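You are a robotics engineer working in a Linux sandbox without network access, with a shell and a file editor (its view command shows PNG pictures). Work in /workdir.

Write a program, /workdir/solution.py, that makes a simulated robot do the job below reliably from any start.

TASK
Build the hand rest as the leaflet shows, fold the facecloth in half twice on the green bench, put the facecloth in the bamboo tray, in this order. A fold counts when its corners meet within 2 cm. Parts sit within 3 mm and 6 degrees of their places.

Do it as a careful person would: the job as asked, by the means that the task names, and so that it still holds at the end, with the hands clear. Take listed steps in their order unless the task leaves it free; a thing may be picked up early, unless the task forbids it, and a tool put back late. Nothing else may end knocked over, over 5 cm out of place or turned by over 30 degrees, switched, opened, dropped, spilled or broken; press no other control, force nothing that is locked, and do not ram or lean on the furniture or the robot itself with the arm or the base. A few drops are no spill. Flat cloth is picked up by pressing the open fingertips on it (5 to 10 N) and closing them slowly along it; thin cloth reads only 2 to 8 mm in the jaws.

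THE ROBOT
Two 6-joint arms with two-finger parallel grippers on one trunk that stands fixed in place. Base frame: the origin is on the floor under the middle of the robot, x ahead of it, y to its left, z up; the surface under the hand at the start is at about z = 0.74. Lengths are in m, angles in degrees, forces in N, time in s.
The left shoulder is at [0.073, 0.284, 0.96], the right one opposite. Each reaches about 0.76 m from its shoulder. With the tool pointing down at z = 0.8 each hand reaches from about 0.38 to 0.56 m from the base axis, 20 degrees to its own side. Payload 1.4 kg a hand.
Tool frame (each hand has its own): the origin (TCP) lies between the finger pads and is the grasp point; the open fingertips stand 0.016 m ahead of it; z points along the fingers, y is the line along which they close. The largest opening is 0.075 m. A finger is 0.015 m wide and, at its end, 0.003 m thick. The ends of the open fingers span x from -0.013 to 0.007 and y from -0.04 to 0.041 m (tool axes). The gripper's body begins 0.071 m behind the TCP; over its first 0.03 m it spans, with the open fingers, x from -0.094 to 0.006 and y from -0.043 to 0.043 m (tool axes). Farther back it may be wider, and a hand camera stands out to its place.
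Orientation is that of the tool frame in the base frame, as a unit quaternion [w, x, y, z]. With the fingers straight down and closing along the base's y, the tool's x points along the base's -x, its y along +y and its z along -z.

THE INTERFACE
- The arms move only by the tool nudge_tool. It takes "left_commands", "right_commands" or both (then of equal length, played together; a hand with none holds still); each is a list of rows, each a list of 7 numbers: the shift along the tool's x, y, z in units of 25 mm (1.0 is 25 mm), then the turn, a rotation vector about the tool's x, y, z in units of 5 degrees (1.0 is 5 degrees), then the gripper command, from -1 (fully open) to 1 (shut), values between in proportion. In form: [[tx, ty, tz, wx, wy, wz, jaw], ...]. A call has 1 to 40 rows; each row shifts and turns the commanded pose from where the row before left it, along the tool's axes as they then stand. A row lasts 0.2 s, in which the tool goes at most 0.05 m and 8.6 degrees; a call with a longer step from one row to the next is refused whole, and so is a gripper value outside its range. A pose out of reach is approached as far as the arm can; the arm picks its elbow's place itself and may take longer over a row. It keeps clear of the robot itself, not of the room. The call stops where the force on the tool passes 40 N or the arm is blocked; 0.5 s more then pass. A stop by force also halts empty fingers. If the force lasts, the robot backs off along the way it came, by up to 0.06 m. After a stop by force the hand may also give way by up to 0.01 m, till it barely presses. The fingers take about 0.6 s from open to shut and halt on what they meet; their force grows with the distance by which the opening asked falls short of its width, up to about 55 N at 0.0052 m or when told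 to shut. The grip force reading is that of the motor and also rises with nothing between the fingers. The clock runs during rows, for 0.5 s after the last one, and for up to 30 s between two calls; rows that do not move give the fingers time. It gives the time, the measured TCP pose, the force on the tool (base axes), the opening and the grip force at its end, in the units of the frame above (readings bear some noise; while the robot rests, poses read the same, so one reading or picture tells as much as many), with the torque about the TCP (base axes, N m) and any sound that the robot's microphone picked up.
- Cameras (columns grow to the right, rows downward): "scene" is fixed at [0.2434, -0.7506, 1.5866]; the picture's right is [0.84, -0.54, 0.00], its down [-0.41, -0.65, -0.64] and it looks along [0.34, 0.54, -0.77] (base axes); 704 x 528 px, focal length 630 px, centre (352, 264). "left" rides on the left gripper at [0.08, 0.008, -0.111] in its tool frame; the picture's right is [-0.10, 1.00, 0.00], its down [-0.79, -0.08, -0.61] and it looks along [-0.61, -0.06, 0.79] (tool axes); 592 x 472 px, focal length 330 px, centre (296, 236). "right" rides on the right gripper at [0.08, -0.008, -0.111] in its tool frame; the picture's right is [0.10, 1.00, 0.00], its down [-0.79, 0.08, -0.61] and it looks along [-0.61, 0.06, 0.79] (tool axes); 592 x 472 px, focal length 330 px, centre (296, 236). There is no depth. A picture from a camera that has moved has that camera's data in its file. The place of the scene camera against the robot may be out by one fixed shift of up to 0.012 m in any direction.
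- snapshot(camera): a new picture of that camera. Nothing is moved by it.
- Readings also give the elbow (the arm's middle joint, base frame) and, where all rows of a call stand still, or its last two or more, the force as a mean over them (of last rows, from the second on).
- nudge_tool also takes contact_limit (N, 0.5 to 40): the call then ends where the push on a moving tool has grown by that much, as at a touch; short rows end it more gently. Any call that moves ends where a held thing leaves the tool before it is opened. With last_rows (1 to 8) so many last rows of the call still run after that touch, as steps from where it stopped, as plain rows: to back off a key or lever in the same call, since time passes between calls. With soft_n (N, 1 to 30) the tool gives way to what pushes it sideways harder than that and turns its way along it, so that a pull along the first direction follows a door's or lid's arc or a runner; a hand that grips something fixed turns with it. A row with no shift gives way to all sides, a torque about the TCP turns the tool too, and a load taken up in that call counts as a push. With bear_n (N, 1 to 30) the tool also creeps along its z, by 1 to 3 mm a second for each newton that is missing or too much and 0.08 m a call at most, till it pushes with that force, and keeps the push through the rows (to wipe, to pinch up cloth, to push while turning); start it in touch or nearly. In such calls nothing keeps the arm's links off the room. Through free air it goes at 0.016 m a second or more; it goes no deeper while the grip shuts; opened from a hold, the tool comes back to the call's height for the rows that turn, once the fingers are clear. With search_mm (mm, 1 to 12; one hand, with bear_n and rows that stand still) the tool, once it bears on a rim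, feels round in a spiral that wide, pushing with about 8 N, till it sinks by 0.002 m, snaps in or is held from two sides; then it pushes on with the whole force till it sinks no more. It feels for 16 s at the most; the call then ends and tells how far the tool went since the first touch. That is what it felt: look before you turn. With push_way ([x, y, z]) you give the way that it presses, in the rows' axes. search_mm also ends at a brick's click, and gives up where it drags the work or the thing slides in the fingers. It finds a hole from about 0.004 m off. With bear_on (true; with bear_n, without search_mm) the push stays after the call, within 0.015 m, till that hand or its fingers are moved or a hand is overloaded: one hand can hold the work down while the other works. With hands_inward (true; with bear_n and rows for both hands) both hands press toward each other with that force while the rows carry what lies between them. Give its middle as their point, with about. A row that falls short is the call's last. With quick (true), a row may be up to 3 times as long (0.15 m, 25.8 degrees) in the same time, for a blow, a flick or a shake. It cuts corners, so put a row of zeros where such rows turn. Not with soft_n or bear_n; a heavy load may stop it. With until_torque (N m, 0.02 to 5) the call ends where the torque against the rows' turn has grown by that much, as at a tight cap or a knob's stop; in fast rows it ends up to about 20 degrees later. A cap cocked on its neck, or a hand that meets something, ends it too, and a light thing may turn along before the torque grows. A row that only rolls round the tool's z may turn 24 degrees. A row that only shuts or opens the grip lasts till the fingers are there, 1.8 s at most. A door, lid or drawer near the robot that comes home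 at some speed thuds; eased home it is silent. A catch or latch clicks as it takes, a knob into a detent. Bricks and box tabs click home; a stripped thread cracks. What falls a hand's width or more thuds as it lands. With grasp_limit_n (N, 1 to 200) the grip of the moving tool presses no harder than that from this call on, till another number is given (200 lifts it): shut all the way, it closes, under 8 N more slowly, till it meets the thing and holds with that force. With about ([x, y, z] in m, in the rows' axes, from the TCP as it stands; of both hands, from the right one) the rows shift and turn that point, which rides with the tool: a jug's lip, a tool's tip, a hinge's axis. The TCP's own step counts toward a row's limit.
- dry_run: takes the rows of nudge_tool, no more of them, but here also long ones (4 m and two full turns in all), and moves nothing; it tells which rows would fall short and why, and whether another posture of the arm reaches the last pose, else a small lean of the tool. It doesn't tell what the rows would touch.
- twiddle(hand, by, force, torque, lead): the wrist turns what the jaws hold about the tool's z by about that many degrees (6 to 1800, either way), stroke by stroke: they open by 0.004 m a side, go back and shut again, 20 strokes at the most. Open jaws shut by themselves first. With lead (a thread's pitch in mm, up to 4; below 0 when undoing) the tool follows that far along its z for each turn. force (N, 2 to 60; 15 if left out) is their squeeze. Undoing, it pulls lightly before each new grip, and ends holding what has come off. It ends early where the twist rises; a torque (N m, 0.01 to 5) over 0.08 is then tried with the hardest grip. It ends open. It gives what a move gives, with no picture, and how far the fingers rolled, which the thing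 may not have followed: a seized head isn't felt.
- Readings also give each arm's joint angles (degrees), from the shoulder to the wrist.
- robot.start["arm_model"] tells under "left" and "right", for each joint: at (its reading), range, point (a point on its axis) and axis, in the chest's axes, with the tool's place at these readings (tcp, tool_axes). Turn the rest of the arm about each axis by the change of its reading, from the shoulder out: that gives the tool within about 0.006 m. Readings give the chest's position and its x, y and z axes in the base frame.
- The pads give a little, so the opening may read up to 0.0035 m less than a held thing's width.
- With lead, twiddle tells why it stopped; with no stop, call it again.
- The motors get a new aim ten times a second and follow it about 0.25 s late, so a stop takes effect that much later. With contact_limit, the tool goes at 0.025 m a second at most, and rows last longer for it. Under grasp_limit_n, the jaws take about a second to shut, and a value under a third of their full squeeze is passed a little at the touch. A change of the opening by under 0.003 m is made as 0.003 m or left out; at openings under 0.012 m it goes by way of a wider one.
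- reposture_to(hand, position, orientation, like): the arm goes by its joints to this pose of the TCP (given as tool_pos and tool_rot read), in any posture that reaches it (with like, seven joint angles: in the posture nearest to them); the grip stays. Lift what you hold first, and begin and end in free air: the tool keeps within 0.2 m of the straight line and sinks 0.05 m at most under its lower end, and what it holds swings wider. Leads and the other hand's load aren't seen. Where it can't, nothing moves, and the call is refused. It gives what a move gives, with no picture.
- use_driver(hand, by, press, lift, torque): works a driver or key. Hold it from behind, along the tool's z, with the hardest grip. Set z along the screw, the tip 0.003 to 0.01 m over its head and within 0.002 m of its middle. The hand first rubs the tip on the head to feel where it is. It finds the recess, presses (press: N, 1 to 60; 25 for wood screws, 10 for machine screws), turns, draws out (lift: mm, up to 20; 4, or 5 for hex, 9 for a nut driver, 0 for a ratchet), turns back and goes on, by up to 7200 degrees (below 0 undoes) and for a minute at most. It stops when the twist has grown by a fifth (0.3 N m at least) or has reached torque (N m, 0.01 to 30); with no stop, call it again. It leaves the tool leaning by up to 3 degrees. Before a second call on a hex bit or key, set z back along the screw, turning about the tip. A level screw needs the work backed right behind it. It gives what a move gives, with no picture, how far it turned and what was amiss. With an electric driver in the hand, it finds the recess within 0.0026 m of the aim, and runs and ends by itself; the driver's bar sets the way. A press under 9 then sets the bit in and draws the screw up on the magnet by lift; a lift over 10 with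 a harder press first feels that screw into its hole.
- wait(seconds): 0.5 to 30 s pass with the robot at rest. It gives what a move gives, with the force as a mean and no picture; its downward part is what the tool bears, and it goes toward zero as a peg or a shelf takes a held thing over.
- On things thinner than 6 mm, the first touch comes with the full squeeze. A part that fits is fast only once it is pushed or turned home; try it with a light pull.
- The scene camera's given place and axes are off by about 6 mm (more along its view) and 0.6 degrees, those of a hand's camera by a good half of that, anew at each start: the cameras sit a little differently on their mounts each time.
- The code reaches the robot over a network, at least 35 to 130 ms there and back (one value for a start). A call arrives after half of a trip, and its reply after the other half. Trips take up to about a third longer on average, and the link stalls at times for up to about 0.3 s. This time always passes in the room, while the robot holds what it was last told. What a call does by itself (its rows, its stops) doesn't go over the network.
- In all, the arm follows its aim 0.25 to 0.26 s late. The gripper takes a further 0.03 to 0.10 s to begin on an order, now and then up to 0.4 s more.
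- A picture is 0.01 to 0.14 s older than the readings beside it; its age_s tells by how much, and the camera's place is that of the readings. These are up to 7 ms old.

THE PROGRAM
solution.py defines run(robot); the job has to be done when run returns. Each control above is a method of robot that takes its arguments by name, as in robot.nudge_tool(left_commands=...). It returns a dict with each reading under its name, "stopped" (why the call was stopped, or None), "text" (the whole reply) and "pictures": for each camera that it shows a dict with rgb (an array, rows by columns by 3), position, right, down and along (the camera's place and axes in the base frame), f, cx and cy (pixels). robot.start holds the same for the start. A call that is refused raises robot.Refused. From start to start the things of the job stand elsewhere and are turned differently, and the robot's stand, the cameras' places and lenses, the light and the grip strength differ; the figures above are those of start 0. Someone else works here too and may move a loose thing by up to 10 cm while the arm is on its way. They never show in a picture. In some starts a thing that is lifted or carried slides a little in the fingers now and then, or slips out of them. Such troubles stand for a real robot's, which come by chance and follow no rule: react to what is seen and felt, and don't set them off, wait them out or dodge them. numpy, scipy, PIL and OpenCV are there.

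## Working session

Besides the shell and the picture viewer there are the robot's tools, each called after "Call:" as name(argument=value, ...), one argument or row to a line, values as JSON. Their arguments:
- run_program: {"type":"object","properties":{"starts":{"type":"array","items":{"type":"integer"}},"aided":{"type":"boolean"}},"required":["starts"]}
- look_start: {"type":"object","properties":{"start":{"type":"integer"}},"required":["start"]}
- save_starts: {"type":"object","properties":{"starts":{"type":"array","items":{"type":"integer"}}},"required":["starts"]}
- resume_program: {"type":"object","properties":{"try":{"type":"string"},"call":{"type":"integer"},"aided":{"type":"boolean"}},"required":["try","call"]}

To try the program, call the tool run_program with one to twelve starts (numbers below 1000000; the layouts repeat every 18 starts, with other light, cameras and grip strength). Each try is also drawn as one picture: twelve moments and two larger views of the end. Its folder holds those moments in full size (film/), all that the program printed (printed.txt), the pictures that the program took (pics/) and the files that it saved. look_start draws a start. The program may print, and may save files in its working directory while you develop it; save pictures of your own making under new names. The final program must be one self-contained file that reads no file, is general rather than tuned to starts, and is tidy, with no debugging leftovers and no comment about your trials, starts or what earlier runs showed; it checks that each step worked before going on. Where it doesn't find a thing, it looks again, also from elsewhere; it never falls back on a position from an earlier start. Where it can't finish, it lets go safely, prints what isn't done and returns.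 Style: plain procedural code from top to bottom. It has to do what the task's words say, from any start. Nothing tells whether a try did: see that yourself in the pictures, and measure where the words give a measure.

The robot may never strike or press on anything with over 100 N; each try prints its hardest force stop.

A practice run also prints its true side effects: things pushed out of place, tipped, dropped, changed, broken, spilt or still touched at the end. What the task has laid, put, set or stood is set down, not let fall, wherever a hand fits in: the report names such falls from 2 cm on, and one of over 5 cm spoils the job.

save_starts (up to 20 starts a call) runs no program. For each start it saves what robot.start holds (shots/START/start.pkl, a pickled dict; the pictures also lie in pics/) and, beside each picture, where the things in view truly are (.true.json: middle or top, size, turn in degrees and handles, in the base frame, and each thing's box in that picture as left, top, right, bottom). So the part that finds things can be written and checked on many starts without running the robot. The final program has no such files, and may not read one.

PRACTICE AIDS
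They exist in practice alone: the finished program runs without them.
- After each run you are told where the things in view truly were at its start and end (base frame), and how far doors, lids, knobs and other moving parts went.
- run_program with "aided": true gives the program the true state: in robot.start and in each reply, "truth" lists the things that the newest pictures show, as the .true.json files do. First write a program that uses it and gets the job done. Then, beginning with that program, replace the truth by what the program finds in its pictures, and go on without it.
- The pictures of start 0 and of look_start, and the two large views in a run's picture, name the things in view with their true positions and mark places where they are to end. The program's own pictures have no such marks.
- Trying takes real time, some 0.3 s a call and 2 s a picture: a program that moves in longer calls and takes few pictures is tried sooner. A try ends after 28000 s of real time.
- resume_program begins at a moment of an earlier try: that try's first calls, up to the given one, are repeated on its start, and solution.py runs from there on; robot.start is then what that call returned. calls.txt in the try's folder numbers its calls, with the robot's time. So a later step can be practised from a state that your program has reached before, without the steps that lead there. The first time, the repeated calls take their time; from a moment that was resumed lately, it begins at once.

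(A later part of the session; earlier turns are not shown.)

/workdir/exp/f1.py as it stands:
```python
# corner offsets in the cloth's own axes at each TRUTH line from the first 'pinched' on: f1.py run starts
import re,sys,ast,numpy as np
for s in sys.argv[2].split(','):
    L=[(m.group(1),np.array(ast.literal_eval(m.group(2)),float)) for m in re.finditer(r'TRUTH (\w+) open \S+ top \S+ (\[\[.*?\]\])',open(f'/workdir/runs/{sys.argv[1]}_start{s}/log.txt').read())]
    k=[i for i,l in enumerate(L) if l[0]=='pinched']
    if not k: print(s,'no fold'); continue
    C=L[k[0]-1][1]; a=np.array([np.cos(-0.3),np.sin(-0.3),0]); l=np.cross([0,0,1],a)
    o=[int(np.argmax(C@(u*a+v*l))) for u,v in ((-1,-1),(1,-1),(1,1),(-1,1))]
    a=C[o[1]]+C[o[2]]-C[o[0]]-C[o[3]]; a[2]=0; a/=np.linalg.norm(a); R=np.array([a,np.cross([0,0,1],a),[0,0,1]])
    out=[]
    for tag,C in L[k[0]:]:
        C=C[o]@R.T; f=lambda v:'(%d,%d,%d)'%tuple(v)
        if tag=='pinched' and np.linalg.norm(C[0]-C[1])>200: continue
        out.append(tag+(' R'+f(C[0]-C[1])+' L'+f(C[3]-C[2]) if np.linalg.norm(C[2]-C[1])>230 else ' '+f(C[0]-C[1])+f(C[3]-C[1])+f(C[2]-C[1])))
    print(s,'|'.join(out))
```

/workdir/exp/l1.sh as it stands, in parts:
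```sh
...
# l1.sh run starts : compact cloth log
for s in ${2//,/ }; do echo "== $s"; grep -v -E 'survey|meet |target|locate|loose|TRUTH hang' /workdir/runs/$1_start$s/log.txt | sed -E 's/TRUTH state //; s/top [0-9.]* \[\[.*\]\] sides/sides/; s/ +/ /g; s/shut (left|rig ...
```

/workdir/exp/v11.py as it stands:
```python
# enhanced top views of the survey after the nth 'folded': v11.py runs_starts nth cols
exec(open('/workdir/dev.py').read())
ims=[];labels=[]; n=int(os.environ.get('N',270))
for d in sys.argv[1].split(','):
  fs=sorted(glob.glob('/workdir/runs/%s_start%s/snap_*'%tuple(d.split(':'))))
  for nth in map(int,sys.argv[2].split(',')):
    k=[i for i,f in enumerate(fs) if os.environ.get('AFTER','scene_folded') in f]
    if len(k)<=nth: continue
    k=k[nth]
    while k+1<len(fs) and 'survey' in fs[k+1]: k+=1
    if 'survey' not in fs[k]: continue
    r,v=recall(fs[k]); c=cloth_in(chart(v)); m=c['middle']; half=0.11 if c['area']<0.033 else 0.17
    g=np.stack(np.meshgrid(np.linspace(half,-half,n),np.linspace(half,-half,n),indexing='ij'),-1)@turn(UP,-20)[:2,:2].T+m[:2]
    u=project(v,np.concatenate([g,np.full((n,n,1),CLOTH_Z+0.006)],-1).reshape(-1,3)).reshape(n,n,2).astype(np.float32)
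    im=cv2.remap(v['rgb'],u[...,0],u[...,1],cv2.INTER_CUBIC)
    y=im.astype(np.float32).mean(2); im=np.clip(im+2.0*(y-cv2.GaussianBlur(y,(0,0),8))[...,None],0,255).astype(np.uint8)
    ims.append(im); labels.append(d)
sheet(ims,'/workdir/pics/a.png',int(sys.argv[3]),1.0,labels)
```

Call:
run_program(
  starts=[0,2,3,5,6,7,8,9,13,14,15,16],
  aided=true,
)

```text
start 0: the program ran to its end; ended at 682 s after 353 calls; force stops 2, the hardest at 40 N; side effects: none; picture: runs/026_start0/film.png
truly, at the start (base frame, m): walnut bridge middle [0.447, -0.419, 0.756], turned 155.0 degrees; brass leg middle [0.553, -0.314, 0.782], turned -26.0 degrees; brass leg middle [0.473, -0.275, 0.782], turned -26.0 degrees; wrist cushion middle [0.532, -0.375, 0.759], turned 152.0 degrees; wrist cushion middle [0.429, -0.325, 0.759], turned 156.0 degrees; facecloth middle [0.479, 0.193, 0.755], its own corners [[0.428, 0.248, 0.743], [0.363, 0.136, 0.752], [0.596, 0.139, 0.743], [0.561, 0.338, 0.746]], 48% lying open; green bench top [0.578, -0.053, 0.74], turned -90.0 degrees; bamboo tray top [0.471, -0.369, 0.747], turned 154.0 degrees; bamboo tray middle [0.458, -0.396, 0.751], turned 154.0 degrees
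truly, at the end (base frame, m): walnut bridge middle [0.447, -0.419, 0.756], turned 155.0 degrees; brass leg middle [0.553, -0.314, 0.782], turned -26.0 degrees; brass leg middle [0.473, -0.275, 0.782], turned -26.0 degrees; wrist cushion middle [0.532, -0.375, 0.759], turned 152.0 degrees; wrist cushion middle [0.429, -0.325, 0.759], turned 156.0 degrees; facecloth middle [0.493, -0.108, 0.762], its own corners [[0.538, -0.143, 0.772], [0.609, -0.118, 0.752], [0.567, -0.104, 0.767], [0.563, -0.057, 0.758]], 21% lying open; green bench top [0.578, -0.053, 0.74], turned -90.0 degrees; bamboo tray top [0.471, -0.369, 0.747], turned 154.0 degrees

start 2: the program ran to its end; ended at 378 s after 202 calls; force stops 1, the hardest at 40 N; side effects: none; picture: runs/026_start2/film.png
truly, at the start (base frame, m): walnut bridge middle [0.461, -0.262, 0.756], turned 87.0 degrees; brass leg middle [0.598, -0.322, 0.782], turned -94.0 degrees; brass leg middle [0.605, -0.232, 0.782], turned -94.0 degrees; wrist cushion middle [0.534, -0.324, 0.759], turned 84.0 degrees; wrist cushion middle [0.542, -0.211, 0.759], turned 88.0 degrees; facecloth middle [0.556, 0.329, 0.754], its own corners [[0.496, 0.405, 0.743], [0.434, 0.289, 0.753], [0.672, 0.252, 0.743], [0.67, 0.454, 0.746]], 51% lying open; green bench top [0.627, 0.097, 0.74], turned -90.0 degrees; bamboo tray top [0.517, -0.266, 0.747], turned 86.0 degrees; bamboo tray middle [0.486, -0.264, 0.751], turned 86.0 degrees
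truly, at the end (base frame, m): walnut bridge middle [0.461, -0.262, 0.756], turned 87.0 degrees; brass leg middle [0.598, -0.322, 0.782], turned -94.0 degrees; brass leg middle [0.605, -0.232, 0.782], turned -94.0 degrees; wrist cushion middle [0.534, -0.324, 0.759], turned 84.0 degrees; wrist cushion middle [0.542, -0.211, 0.759], turned 88.0 degrees; facecloth middle [0.559, 0.032, 0.752], its own corners [[0.635, -0.063, 0.755], [0.625, -0.06, 0.749], [0.612, -0.051, 0.743], [0.652, 0.124, 0.743]], 36% lying open; green bench top [0.627, 0.097, 0.74], turned -90.0 degrees; bamboo tray top [0.517, -0.266, 0.747], turned 86.0 degrees; bamboo tray middle [0.486, -0.264, 0.751], turned 86.0 degrees

start 3: the program ran to its end; ended at 549 s after 273 calls; force stops 1, the hardest at 40 N; side effects: none; picture: runs/026_start3/film.png
truly, at the start (base frame, m): walnut bridge middle [0.46, -0.278, 0.756], turned 173.0 degrees; brass leg middle [0.528, -0.144, 0.782], turned -8.0 degrees; brass leg middle [0.439, -0.132, 0.782], turned -8.0 degrees; wrist cushion middle [0.526, -0.209, 0.759], turned 170.0 degrees; wrist cushion middle [0.413, -0.194, 0.759], turned 174.0 degrees; facecloth middle [0.455, 0.152, 0.756], its own corners [[0.399, 0.205, 0.743], [0.347, 0.086, 0.753], [0.584, 0.103, 0.743], [0.496, 0.302, 0.746]], 45% lying open; green bench top [0.527, -0.003, 0.74], turned -90.0 degrees; bamboo tray top [0.467, -0.222, 0.747], turned 172.0 degrees; bamboo tray middle [0.463, -0.252, 0.751], turned 172.0 degrees
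truly, at the end (base frame, m): walnut bridge middle [0.46, -0.278, 0.756], turned 173.0 degrees; brass leg middle [0.528, -0.144, 0.782], turned -8.0 degrees; brass leg middle [0.439, -0.132, 0.782], turned -8.0 degrees; wrist cushion middle [0.526, -0.209, 0.759], turned 170.0 degrees; wrist cushion middle [0.413, -0.194, 0.759], turned 174.0 degrees; facecloth middle [0.453, 0.062, 0.756], its own corners [[0.545, 0.115, 0.751], [0.488, -0.04, 0.743], [0.549, 0.02, 0.759], [0.546, 0.117, 0.744]], 32% lying open; green bench top [0.527, -0.003, 0.74], turned -90.0 degrees; bamboo tray middle [0.463, -0.252, 0.751], turned 172.0 degrees

start 5: the program ran to its end; ended at 654 s after 332 calls; force stops 2, the hardest at 40 N; side effects: none; picture: runs/026_start5/film.png
truly, at the start (base frame, m): walnut bridge middle [0.429, -0.225, 0.756], turned -25.0 degrees; brass leg middle [0.322, -0.329, 0.782], turned 154.0 degrees; brass leg middle [0.403, -0.369, 0.782], turned 154.0 degrees; wrist cushion middle [0.344, -0.269, 0.759], turned -28.0 degrees; wrist cushion middle [0.446, -0.319, 0.759], turned -24.0 degrees; facecloth middle [0.455, 0.301, 0.755], its own corners [[0.412, 0.362, 0.743], [0.335, 0.263, 0.753], [0.56, 0.239, 0.743], [0.562, 0.43, 0.746]], 49% lying open; green bench top [0.577, 0.097, 0.74], turned -90.0 degrees; bamboo tray top [0.404, -0.275, 0.747], turned -26.0 degrees; bamboo tray middle [0.417, -0.247, 0.751], turned -26.0 degrees
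truly, at the end (base frame, m): walnut bridge middle [0.429, -0.225, 0.756], turned -25.0 degrees; brass leg middle [0.322, -0.329, 0.782], turned 154.0 degrees; brass leg middle [0.403, -0.369, 0.782], turned 154.0 degrees; wrist cushion middle [0.344, -0.269, 0.759], turned -28.0 degrees; wrist cushion middle [0.446, -0.319, 0.759], turned -24.0 degrees; facecloth middle [0.495, 0.058, 0.759], its own corners [[0.534, 0.0, 0.743], [0.494, 0.004, 0.77], [0.527, -0.05, 0.743], [0.513, 0.049, 0.757]], 27% lying open; green bench top [0.577, 0.097, 0.74], turned -90.0 degrees; bamboo tray top [0.404, -0.275, 0.747], turned -26.0 degrees; bamboo tray middle [0.417, -0.247, 0.751], turned -26.0 degrees

start 6: the program ran to its end; ended at 368 s after 191 calls; force stops 2, the hardest at 40 N; side effects: none; picture: runs/026_start6/film.png
truly, at the start (base frame, m): walnut bridge middle [0.391, -0.43, 0.756], turned 73.0 degrees; brass leg middle [0.51, -0.521, 0.782], turned -108.0 degrees; brass leg middle [0.537, -0.435, 0.782], turned -108.0 degrees; wrist cushion middle [0.447, -0.508, 0.759], turned 70.0 degrees; wrist cushion middle [0.481, -0.399, 0.759], turned 74.0 degrees; facecloth middle [0.457, 0.2, 0.755], its own corners [[0.395, 0.234, 0.743], [0.362, 0.113, 0.755], [0.58, 0.188, 0.743], [0.479, 0.362, 0.746]], 48% lying open; green bench top [0.527, -0.053, 0.74], turned -90.0 degrees; bamboo tray top [0.444, -0.447, 0.747], turned 72.0 degrees; bamboo tray middle [0.415, -0.438, 0.751], turned 72.0 degrees
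truly, at the end (base frame, m): walnut bridge middle [0.391, -0.43, 0.756], turned 73.0 degrees; brass leg middle [0.51, -0.521, 0.782], turned -108.0 degrees; brass leg middle [0.537, -0.435, 0.782], turned -108.0 degrees; wrist cushion middle [0.447, -0.508, 0.759], turned 70.0 degrees; wrist cushion middle [0.481, -0.399, 0.759], turned 74.0 degrees; facecloth middle [0.46, 0.001, 0.755], its own corners [[0.453, -0.102, 0.743], [0.504, -0.063, 0.753], [0.498, -0.071, 0.752], [0.494, -0.083, 0.757]], 27% lying open; green bench top [0.527, -0.053, 0.74], turned -90.0 degrees; bamboo tray top [0.444, -0.447, 0.747], turned 72.0 degrees; bamboo tray middle [0.415, -0.438, 0.751], turned 72.0 degrees

start 7: the program ran to its end; ended at 560 s after 289 calls; force stops 2, the hardest at 40 N; side effects: none; picture: runs/026_start7/film.png
truly, at the start (base frame, m): walnut bridge middle [0.403, -0.263, 0.756], turned -132.0 degrees; brass leg middle [0.334, -0.13, 0.782], turned 47.0 degrees; brass leg middle [0.273, -0.196, 0.782], turned 47.0 degrees; wrist cushion middle [0.386, -0.169, 0.759], turned -135.0 degrees; wrist cushion middle [0.308, -0.252, 0.759], turned -131.0 degrees; facecloth middle [0.491, 0.147, 0.755], its own corners [[0.393, 0.202, 0.743], [0.39, 0.068, 0.754], [0.618, 0.127, 0.743], [0.521, 0.304, 0.745]], 50% lying open; green bench top [0.528, -0.053, 0.74], turned -90.0 degrees; bamboo tray top [0.362, -0.225, 0.747], turned -133.0 degrees; bamboo tray middle [0.384, -0.246, 0.751], turned -133.0 degrees; hand rest leaflet middle [0.725, -0.24, 0.873], turned -88.0 degrees
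truly, at the end (base frame, m): walnut bridge middle [0.403, -0.263, 0.756], turned -132.0 degrees; brass leg middle [0.334, -0.13, 0.782], turned 47.0 degrees; brass leg middle [0.273, -0.196, 0.782], turned 47.0 degrees; wrist cushion middle [0.386, -0.169, 0.759], turned -135.0 degrees; wrist cushion middle [0.308, -0.252, 0.759], turned -131.0 degrees; facecloth middle [0.45, 0.01, 0.755], its own corners [[0.548, 0.084, 0.743], [0.465, -0.099, 0.743], [0.475, -0.034, 0.776], [0.551, 0.048, 0.748]], 31% lying open; green bench top [0.528, -0.053, 0.74], turned -90.0 degrees; bamboo tray top [0.362, -0.225, 0.747], turned -133.0 degrees; bamboo tray middle [0.384, -0.246, 0.751], turned -133.0 degrees

start 8: the program ran to its end; ended at 564 s after 291 calls; force stops 2, the hardest at 40 N; side effects: none; picture: runs/026_start8/film.png
truly, at the start (base frame, m): walnut bridge middle [0.418, -0.187, 0.756], turned -96.0 degrees; brass leg middle [0.284, -0.12, 0.782], turned 83.0 degrees; brass leg middle [0.273, -0.209, 0.782], turned 83.0 degrees; wrist cushion middle [0.348, -0.121, 0.759], turned -99.0 degrees; wrist cushion middle [0.334, -0.234, 0.759], turned -95.0 degrees; facecloth middle [0.488, 0.209, 0.756], its own corners [[0.442, 0.292, 0.743], [0.362, 0.186, 0.757], [0.592, 0.112, 0.743], [0.598, 0.328, 0.746]], 47% lying open; green bench top [0.577, 0.047, 0.74], turned -90.0 degrees; bamboo tray top [0.362, -0.18, 0.747], turned -97.0 degrees; bamboo tray middle [0.393, -0.184, 0.751], turned -97.0 degrees
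truly, at the end (base frame, m): walnut bridge middle [0.418, -0.187, 0.756], turned -96.0 degrees; brass leg middle [0.284, -0.12, 0.782], turned 83.0 degrees; brass leg middle [0.273, -0.209, 0.782], turned 83.0 degrees; wrist cushion middle [0.348, -0.121, 0.759], turned -99.0 degrees; wrist cushion middle [0.334, -0.234, 0.759], turned -95.0 degrees; facecloth middle [0.474, 0.077, 0.754], its own corners [[0.484, -0.013, 0.754], [0.502, -0.014, 0.749], [0.487, -0.037, 0.744], [0.49, 0.0, 0.761]], 30% lying open; green bench top [0.577, 0.047, 0.74], turned -90.0 degrees; bamboo tray top [0.362, -0.18, 0.747], turned -97.0 degrees; bamboo tray middle [0.393, -0.184, 0.751], turned -97.0 degrees

start 9: the program ran to its end; ended at 440 s after 225 calls; force stops 1, the hardest at 40 N; side effects: none; picture: runs/026_start9/film.png
truly, at the start (base frame, m): walnut bridge middle [0.426, -0.334, 0.756], turned -162.0 degrees; brass leg middle [0.431, -0.185, 0.782], turned 17.0 degrees; brass leg middle [0.345, -0.212, 0.782], turned 17.0 degrees; wrist cushion middle [0.457, -0.244, 0.759], turned -165.0 degrees; wrist cushion middle [0.348, -0.278, 0.759], turned -161.0 degrees; facecloth middle [0.443, 0.22, 0.755], its own corners [[0.371, 0.255, 0.743], [0.347, 0.139, 0.753], [0.578, 0.213, 0.743], [0.466, 0.386, 0.745]], 47% lying open; green bench top [0.528, -0.003, 0.74], turned -90.0 degrees; bamboo tray top [0.409, -0.281, 0.747], turned -163.0 degrees; bamboo tray middle [0.418, -0.31, 0.751], turned -163.0 degrees; hand rest leaflet middle [0.736, -0.192, 0.873], turned -89.0 degrees
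truly, at the end (base frame, m): walnut bridge middle [0.426, -0.334, 0.756], turned -162.0 degrees; brass leg middle [0.434, -0.182, 0.782], turned 16.0 degrees; brass leg middle [0.39, -0.228, 0.759], turned 97.0 degrees; wrist cushion middle [0.458, -0.245, 0.759], turned -162.0 degrees; wrist cushion middle [0.348, -0.278, 0.759], turned -160.0 degrees; facecloth middle [0.473, -0.072, 0.754], its own corners [[0.533, -0.147, 0.749], [0.536, -0.142, 0.743], [0.503, -0.119, 0.769], [0.534, -0.149, 0.754]], 27% lying open; green bench top [0.528, -0.003, 0.74], turned -90.0 degrees; bamboo tray top [0.409, -0.28, 0.747], turned -163.0 degrees; bamboo tray middle [0.418, -0.31, 0.751], turned -163.0 degrees

start 13: the program ran to its end; ended at 371 s after 196 calls; force stops 2, the hardest at 40 N; side effects: none; picture: runs/026_start13/film.png
truly, at the start (base frame, m): walnut bridge middle [0.37, -0.413, 0.756], turned -75.0 degrees; brass leg middle [0.221, -0.399, 0.782], turned 104.0 degrees; brass leg middle [0.242, -0.486, 0.782], turned 104.0 degrees; wrist cushion middle [0.281, -0.377, 0.759], turned -78.0 degrees; wrist cushion middle [0.308, -0.487, 0.759], turned -74.0 degrees; facecloth middle [0.428, 0.211, 0.756], its own corners [[0.361, 0.252, 0.743], [0.33, 0.128, 0.755], [0.55, 0.196, 0.743], [0.456, 0.372, 0.746]], 48% lying open; green bench top [0.528, -0.003, 0.74], turned -90.0 degrees; bamboo tray top [0.315, -0.427, 0.747], turned -76.0 degrees; bamboo tray middle [0.345, -0.42, 0.751], turned -76.0 degrees; hand rest leaflet middle [0.699, -0.156, 0.873], turned -106.0 degrees
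truly, at the end (base frame, m): walnut bridge middle [0.37, -0.413, 0.756], turned -75.0 degrees; brass leg middle [0.221, -0.399, 0.782], turned 104.0 degrees; brass leg middle [0.242, -0.486, 0.782], turned 104.0 degrees; wrist cushion middle [0.281, -0.377, 0.759], turned -78.0 degrees; wrist cushion middle [0.308, -0.487, 0.759], turned -74.0 degrees; facecloth middle [0.475, 0.042, 0.762], its own corners [[0.561, -0.068, 0.744], [0.485, -0.02, 0.774], [0.485, 0.008, 0.795], [0.528, -0.02, 0.763]], 23% lying open; green bench top [0.528, -0.003, 0.74], turned -90.0 degrees; bamboo tray top [0.315, -0.427, 0.747], turned -76.0 degrees; bamboo tray middle [0.345, -0.42, 0.751], turned -76.0 degrees
truly, parts that move: light switch rocker turns from -7 (shut) to 7 (open) degrees: 7 at the start, 7 to 7 on the way, 7 at the end

start 14: the program ran to its end; ended at 494 s after 248 calls; force stops 0; side effects: none; picture: runs/026_start14/film.png
truly, at the start (base frame, m): walnut bridge middle [0.494, -0.232, 0.756], turned 175.0 degrees; brass leg middle [0.559, -0.098, 0.782], turned -6.0 degrees; brass leg middle [0.47, -0.088, 0.782], turned -6.0 degrees; wrist cushion middle [0.559, -0.162, 0.759], turned 172.0 degrees; wrist cushion middle [0.446, -0.15, 0.759], turned 176.0 degrees; facecloth middle [0.527, 0.176, 0.755], its own corners [[0.461, 0.195, 0.743], [0.442, 0.087, 0.752], [0.649, 0.195, 0.743], [0.519, 0.343, 0.745]], 48% lying open; green bench top [0.628, -0.003, 0.74], turned -90.0 degrees; bamboo tray top [0.5, -0.177, 0.747], turned 174.0 degrees; bamboo tray middle [0.497, -0.207, 0.751], turned 174.0 degrees
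truly, at the end (base frame, m): walnut bridge middle [0.494, -0.233, 0.756], turned 175.0 degrees; brass leg middle [0.511, -0.103, 0.759], turned 115.0 degrees; brass leg middle [0.47, -0.088, 0.782], turned -6.0 degrees; wrist cushion middle [0.559, -0.163, 0.759], turned 172.0 degrees; wrist cushion middle [0.446, -0.15, 0.759], turned 176.0 degrees; facecloth middle [0.52, 0.029, 0.759], its own corners [[0.579, -0.013, 0.77], [0.583, -0.021, 0.743], [0.596, -0.026, 0.749], [0.584, -0.064, 0.743]], 26% lying open; green bench top [0.628, -0.003, 0.74], turned -90.0 degrees; bamboo tray top [0.5, -0.177, 0.747], turned 174.0 degrees; bamboo tray middle [0.497, -0.207, 0.751], turned 174.0 degrees

start 15: the program ran to its end; ended at 470 s after 227 calls; force stops 1, the hardest at 40 N; side effects: none; picture: runs/026_start15/film.png
truly, at the start (base frame, m): walnut bridge middle [0.342, -0.323, 0.756], turned -151.0 degrees; brass leg middle [0.321, -0.174, 0.782], turned 28.0 degrees; brass leg middle [0.241, -0.216, 0.782], turned 28.0 degrees; wrist cushion middle [0.357, -0.228, 0.759], turned -154.0 degrees; wrist cushion middle [0.256, -0.281, 0.759], turned -150.0 degrees; facecloth middle [0.472, 0.189, 0.756], its own corners [[0.416, 0.235, 0.743], [0.364, 0.121, 0.757], [0.588, 0.155, 0.743], [0.527, 0.345, 0.746]], 46% lying open; green bench top [0.477, -0.003, 0.74], turned -90.0 degrees; bamboo tray top [0.316, -0.273, 0.747], turned -152.0 degrees; bamboo tray middle [0.33, -0.3, 0.751], turned -152.0 degrees; hand rest leaflet middle [0.669, -0.084, 0.873], turned -91.0 degrees
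truly, at the end (base frame, m): walnut bridge middle [0.342, -0.323, 0.756], turned -151.0 degrees; brass leg middle [0.321, -0.174, 0.782], turned 28.0 degrees; brass leg middle [0.241, -0.216, 0.782], turned 28.0 degrees; wrist cushion middle [0.357, -0.228, 0.759], turned -154.0 degrees; wrist cushion middle [0.256, -0.281, 0.759], turned -150.0 degrees; facecloth middle [0.423, 0.112, 0.758], its own corners [[0.496, 0.128, 0.743], [0.477, 0.088, 0.767], [0.542, 0.069, 0.743], [0.476, 0.083, 0.743]], 26% lying open; green bench top [0.477, -0.003, 0.74], turned -90.0 degrees; bamboo tray top [0.316, -0.273, 0.747], turned -152.0 degrees; bamboo tray middle [0.33, -0.3, 0.751], turned -152.0 degrees
truly, parts that move: light switch rocker turns from -7 (shut) to 7 (open) degrees: 7 at the start, 7 to 7 on the way, 7 at the end

start 16: the program ran to its end; ended at 446 s after 218 calls; force stops 2, the hardest at 40 N; side effects: none; picture: runs/026_start16/film.png
truly, at the start (base frame, m): walnut bridge middle [0.487, -0.28, 0.756], turned 0.0 degrees; brass leg middle [0.434, -0.42, 0.782], turned 179.0 degrees; brass leg middle [0.524, -0.422, 0.782], turned 179.0 degrees; wrist cushion middle [0.429, -0.356, 0.759], turned -3.0 degrees; wrist cushion middle [0.542, -0.358, 0.759], turned 1.0 degrees; facecloth middle [0.58, 0.101, 0.755], its own corners [[0.522, 0.155, 0.743], [0.469, 0.034, 0.752], [0.7, 0.062, 0.743], [0.654, 0.25, 0.746]], 48% lying open; green bench top [0.577, -0.053, 0.74], turned -90.0 degrees; bamboo tray top [0.486, -0.336, 0.747], turned -1.0 degrees; bamboo tray middle [0.487, -0.305, 0.751], turned -1.0 degrees
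truly, at the end (base frame, m): walnut bridge middle [0.487, -0.28, 0.756], turned 0.0 degrees; brass leg middle [0.434, -0.42, 0.782], turned 179.0 degrees; brass leg middle [0.524, -0.422, 0.782], turned 179.0 degrees; wrist cushion middle [0.429, -0.356, 0.759], turned -3.0 degrees; wrist cushion middle [0.542, -0.358, 0.759], turned 1.0 degrees; facecloth middle [0.459, 0.007, 0.768], its own corners [[0.505, 0.076, 0.744], [0.529, 0.019, 0.75], [0.514, -0.006, 0.77], [0.467, 0.023, 0.743]], 18% lying open; green bench top [0.577, -0.053, 0.74], turned -90.0 degrees; bamboo tray top [0.486, -0.336, 0.747], turned -1.0 degrees; bamboo tray middle [0.487, -0.305, 0.751], turned -1.0 degrees
```

```bash
cd /workdir; python3 exp/f1.py 026 0,2,3,5,6,7,8,9,13,14,15,16 | sed -E 's/(over|pinched|hang) [^|]*\|//g'
```

```text
0 folded R(1,1,7) L(6,-3,15)|folded (1,2,5)(11,-6,5)(6,12,20)|tilt20 (-2,-4,6)(29,5,-3)(29,23,11)|tilt30 (-6,-12,2)(8,45,2)(11,82,14)|tilt40 (-74,-10,20)(-33,68,6)(-38,21,15)
2 folded R(10,-8,14) L(26,-18,-4)|folded (12,-10,6)(21,-13,12)(54,170,0)
3 folded R(0,-6,5) L(-1,-7,7)|folded (0,-3,5)(3,-2,11)(-9,8,23)|tilt20 (0,-7,5)(4,-5,10)(1,3,21)|tilt30 (-4,-12,5)(-31,25,11)(-35,29,22)|tilt40 (-34,-78,-16)(-38,86,-8)(-38,89,-15)
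5 folded R(-41,-10,24) L(0,-19,11)|folded (-40,-11,16)(-17,3,16)(14,129,18)|tilt40 (-35,15,17)(0,27,12)(47,151,1)|tilt20 (-39,49,28)(0,50,0)(-26,96,14)
6 folded R(-9,-4,14) L(-1,-9,11)|folded (-6,-4,9)(-11,-8,13)(-7,5,18)|tilt20 (29,57,10)(27,47,9)(28,34,14)
7 folded R(-4,-8,7) L(7,-10,11)|folded (-4,-5,5)(-10,-17,8)(-23,6,42)|tilt30 (-5,-7,7)(-34,-4,16)(-40,192,0)|tilt40 (-6,-8,7)(-58,23,25)(-26,195,0)|tilt20 (-31,57,33)(-20,169,5)(-44,195,0)
8 folded R(-3,-8,2) L(1,-11,7)|folded (-3,-6,3)(-9,-12,8)(-21,0,21)|tilt40 (1,22,5)(-7,20,8)(-11,30,17)|tilt30 (6,26,5)(-11,21,10)(-10,35,17)
9 folded R(-3,-7,9) L(-2,-5,8)|folded (-4,-4,8)(2,-9,13)(-9,7,28)|tilt40 (-2,-5,6)(0,-7,11)(-34,19,25)
13 folded R(-3,-10,6) L(0,-9,11)|folded (-3,-10,4)(-6,-15,8)(-16,3,32)|tilt30 (-4,-10,6)(-20,1,9)(-28,15,21)|tilt40 (-88,25,16)(-105,39,26)(-48,53,-3)
14 folded R(6,-1,7) L(12,-4,17)|folded (8,-1,5)(8,-12,8)(-16,-3,21)|tilt20 (10,-6,4)(15,-18,3)(1,-5,17)|tilt30 (13,-4,6)(2,-42,0)(-4,7,27)
15 folded R(5,2,6) L(-2,-4,5)|folded (4,2,5)(-8,-7,10)(-23,10,18)|tilt20 (-1,-7,6)(-16,-16,10)(-11,4,20)|tilt30 (0,-6,6)(-24,12,12)(-23,22,18)|tilt40 (-67,-4,24)(-63,39,0)(-66,-9,0)
16 folded R(0,-9,5) L(2,-13,11)|folded (-2,-7,5)(-23,-44,0)(-6,0,25)|tilt30 (-2,-6,5)(-30,34,38)(-44,122,8)|tilt40 (-39,111,30)(-63,126,0)(-94,76,0)|tilt20 (8,27,-20)(-28,77,-26)(-52,16,-27)
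```

```bash
cd /workdir; rm -f pics/a.png; N=215 python3 exp/v11.py $(for s in 0 2 3 5 6 7 8 9 13 14 15 16; do echo 026:$s; done | paste -sd,) 0,1 6; for s in 0 2 3 5 6 7 8 9 13 14 15 16; do echo "$s: $(sed -n '/TRUTH pinched/,$p' runs/026_start$s/log.txt | grep -E 'mark|end |shut|peek|cut short|lifted' | sed -E 's/^\[[ 0-9.]*\] +//; s/shut (l|r)[a-z]* \[.*\] \[.*\]/sh/; s/cut short: .*(force|joint).*/CUT\1/; s/ +/ /g; s/mark (l|r)[a-z]*/m\1/; s/0\.00/./g' | tr '\n' ' ')"; done
```

```text
0: ml [-15. 10.] .32 mr [-15. -2.5] .24 end [ -2.9 -19.6 0. ] sh .7 ml [-6.9 3.8] .56 sh .56 peek .56 lifted .54 CUTforce sh .44 peek .42 lifted .36 CUTforce sh .24 peek .24 lifted .24 
2: ml [-2.5 0. ] .34 mr [-12.5 0. ] .3 end [ -5.1 -16.8 0. ] sh .27 ml [-9.2 -1.1] .27 
3: ml [-12.5 2.5] .24 mr [-5. 2.5] .24 end [-9.8 4. 0. ] sh .5 ml [-1.8 18.2] .5 sh .91 peek .89 lifted .91 CUTforce sh .5 peek .5 lifted .41 sh .41 peek .36 lifted .29 
5: ml [-10. 7.5] .44 mr [-15. 2.5] .6 end [ -6.5 -21.4 0. ] sh .28 ml [-6.6 -1.8] .24 CUTforce sh .84 peek .8 lifted .52 sh .72 peek .68 lifted .4 CUTforce sh 0.0 
6: ml [-10. 10.] .25 mr [-5. 2.5] .25 end [-12.8 8.9 0. ] sh .76 ml [-3.8 27.9] .54 sh .79 peek .76 lifted .68 CUTforce sh 0.0 CUTforce sh 0.0 
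7: ml [-12.5 5. ] .24 mr [-7.5 2.5] .24 end [-15.2 0.8 0. ] sh .56 ml [ 2.4 18.4] .51 CUTforce sh .25 peek .25 lifted .24 CUTforce sh .21 peek .21 lifted .18 sh .67 peek .34 lifted .25 
8: ml [-2.5 5. ] .24 mr [-7.5 7.5] .24 end [-2.1 4.8 0. ] sh .35 ml [ 2.1 17.7] .35 CUTforce sh .59 peek .56 lifted .56 CUTforce sh 0.0 sh .35 peek .28 cut short: stopped in row 6 (right hand): the held thing left the tool; the commanded pose is now the lifted 0.0 
9: ml [-5. 7.5] .27 mr [-5. 0.] .27 end [-2.6 3.4 0. ] sh .38 ml [ 2.2 11.6] .38 sh 0.0 CUTforce sh 0.0 cut short: ["the arm can't take that pose from this posture; short by 0.0 m and 3.0 degrees"] sh .87 peek .27 lifted .27 
13: ml [-25. -2.5] .23 mr [-12.5 -5. ] .23 end [-14.4 -1.2 0. ] sh .58 ml [-1.2 16.6] .55 CUTforce sh .43 peek .41 lifted .41 CUTforce sh .41 peek .38 lifted .38 sh 0.0 
14: ml [-25. 17.5] .25 mr [-5. 17.5] .29 end [-5. -7.5 0. ] sh .46 ml [-5. 15.] .46 sh .7 peek .7 lifted .7 sh .79 peek .32 lifted .24 
15: ml [-17.5 12.5] .25 mr [-2.5 10. ] .29 end [-17.3 7.4 0. ] sh .61 ml [-6.4 24.2] .61 sh .83 peek .76 lifted .68 CUTforce sh .43 peek .43 lifted .43 sh .83 peek .29 lifted .29 
16: ml [-5. 2.5] .32 mr [-7.5 0. ] .29 end [ -1.9 -11.2 0. ] sh .61 ml [ 0.7 22.8] .46 CUTforce sh .25 peek .25 lifted .23 CUTforce sh .25 peek .25 lifted .25 sh .34 peek .34 lifted .34 
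```

View /workdir/pics/a.png

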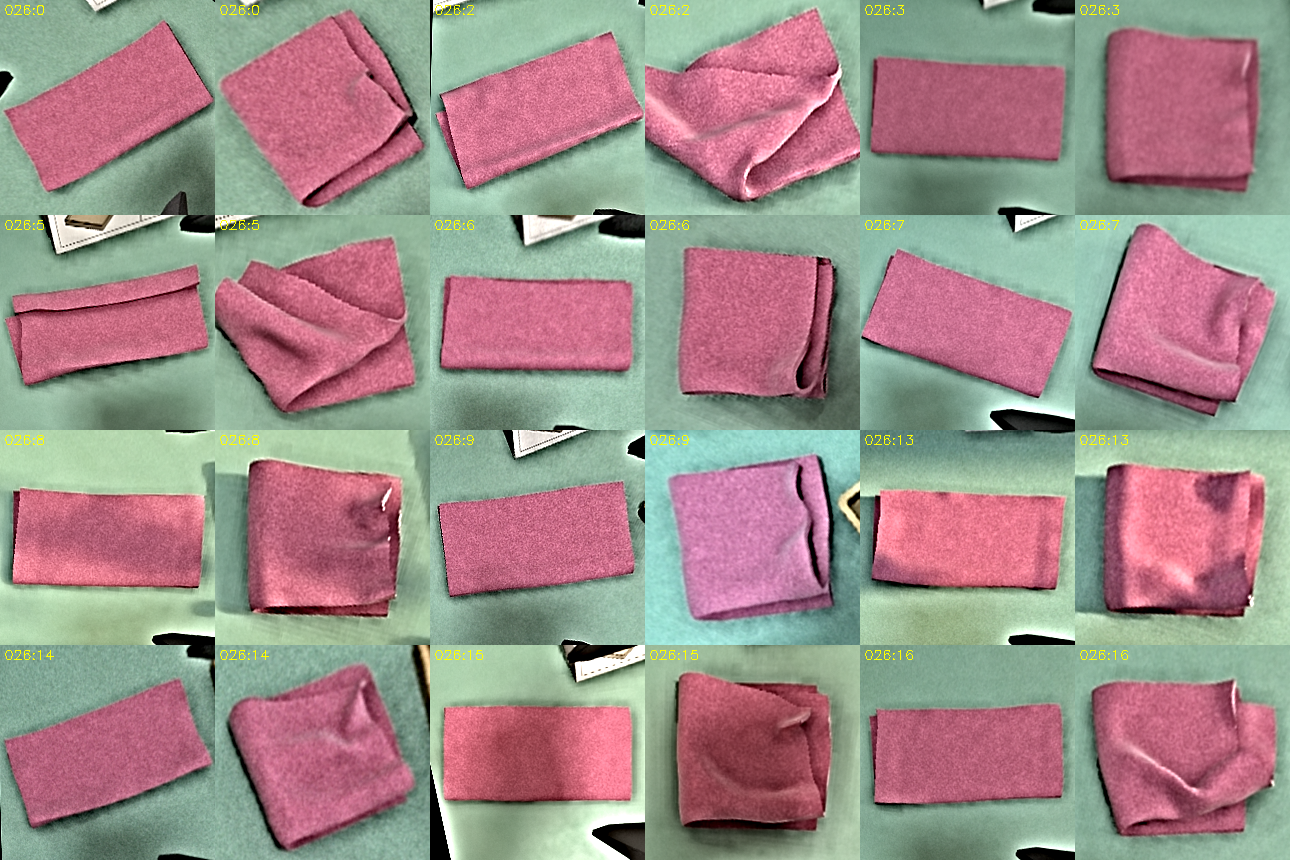

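```bash
cd /workdir; for s in 2 5; do grep -E "shape|TRUTH state|shut|TRUTH over" runs/026_start$s/log.txt | sed -n '1,/TRUTH over/p' | tail -5 | cut -c1-190; done; for s in 0 2 3 5 6 7 8 9 13 14 15 16; do echo "$s: $(grep -c 'pull ' runs/026_start$s/log.txt) pulls $(grep -c 'turn left' runs/026_start$s/log.txt) hangs: $(grep -E 'shape|TRUTH state' runs/026_start$s/log.txt | sed -E 's/.*TRUTH state open ([0-9.]*).*/T\1/; s/.*shape//; s/\.( |\])/\1/g' | tail -4 | tr '\n' ' ')"; done
```

```text
[ 284.0] TRUTH state open 0.99 top 0.759 [[308, 231, 743], [333, -66, 743], [618, -36, 756], [599, 250, 749]] sides [298, 287, 287, 292] 
[ 284.0] shape [299. 292. 297. 289.] [294. 294.] area 295
[ 300.4]   shut left [10.6  6.8 -2.4] [-2.7, 0.1, 8.9] 0.0034
[ 317.6]   shut right [11.3  8.7 -1. ] [-2.7, -0.3, 8.2] 0.0034
[ 328.9] TRUTH over open 0.46 top 0.766 [[581, 243, 750], [601, -43, 747], [611, -46, 742], [597, 252, 749]] sides [287, 12, 298, 18] 
[ 395.4]   shut left [13.4 -3.1 -2.9] [-2.3, 1.3, 11.5] 0.0
[ 413.0]   shut left [14.9 -1.5 -1.9] [-3.8, 1.8, 12.4] 0.008
[ 432.5]   shut right [ 9.2  0.2 -0.2] [-2.5, -0.7, 7.7] 0.0
[ 448.8]   shut right [ 8.   1.9 -1.5] [-2.4, -0.6, 9.7] 0.008
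[ 459.9] TRUTH over open 0.43 top 0.784 [[563, 265, 749], [507, 4, 754], [559, -3, 743], [583, 290, 743]] sides [267, 54, 294, 33] 
0: 2 pulls 5 hangs: T0.94  [255 293 288 286] [275 286] area 285 T0.99  [295 295 276 286] [287 288] area 293 
2: 3 pulls 2 hangs: T0.75  [293 245 240 259] [263 254] area 261 T0.99  [299 292 297 289] [294 294] area 295 
3: 4 pulls 2 hangs: T0.88  [295 253 291 261] [280 271] area 276 T1.0  [298 293 291 296] [295 294] area 298 
5: 2 pulls 4 hangs: T0.98  [298 285 286 298] [290 293] area 296 T0.93  [300 274 285 274] [281 285] area 285 
6: 2 pulls 1 hangs: T0.66  [270 183 223 276] [262 201] area 246 T1.0  [290 287 283 290] [284 291] area 294 
7: 3 pulls 2 hangs: T0.47  [287 135 285 132] [236 210] area 202 T1.0  [292 286 287 296] [287 293] area 296 
8: 3 pulls 2 hangs: T0.91  [291 273 251 288] [278 273] area 278 T1.0  [296 289 287 292] [289 293] area 294 
9: 1 pulls 2 hangs: T0.96  [293 291 260 290] [273 293] area 288 T1.0  [291 291 281 293] [294 285] area 292 
13: 1 pulls 1 hangs: T0.68  [263 192 265 245] [226 256] area 244 T1.0  [295 285 282 298] [296 284] area 293 
14: 1 pulls 3 hangs: T1.0  [296 285 287 296] [292 290] area 297 T1.0  [295 288 290 295] [290 294] area 297 
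15: 1 pulls 2 hangs: T0.72  [291 287 189 235] [242 252] area 252 T1.0  [297 300 288 298] [296 295] area 297 
16: 1 pulls 2 hangs: T0.82  [293 286 210 253] [265 253] area 270 T1.0  [298 290 287 291] [293 290] area 295 
```

```bash
cd /workdir; ls; wc -l src/*.py; cat build.sh; ls tries 2>/dev/null | tail -5
```

```text
build.sh
dev.py
exp
pics
runs
shots
snaps.py
solution.py
src
src_v15
start0
  246 src/a_base.py
  217 src/b_edges.py
   50 src/c_things.py
  124 src/d_calib.py
  167 src/e_find.py
  137 src/f_reach.py
  317 src/g_build.py
  166 src/h_cloth.py
  414 src/i_handle.py
  106 src/z_dev.py
 1944 total
#!/bin/bash
# usage: build.sh exp/file.py  -> solution.py = library + dev helpers + experiment
cd /workdir
cat src/[a-y]_*.py src/z_dev.py "$1" > solution.py && python3 -c "import ast;ast.parse(open('solution.py').read())"
```

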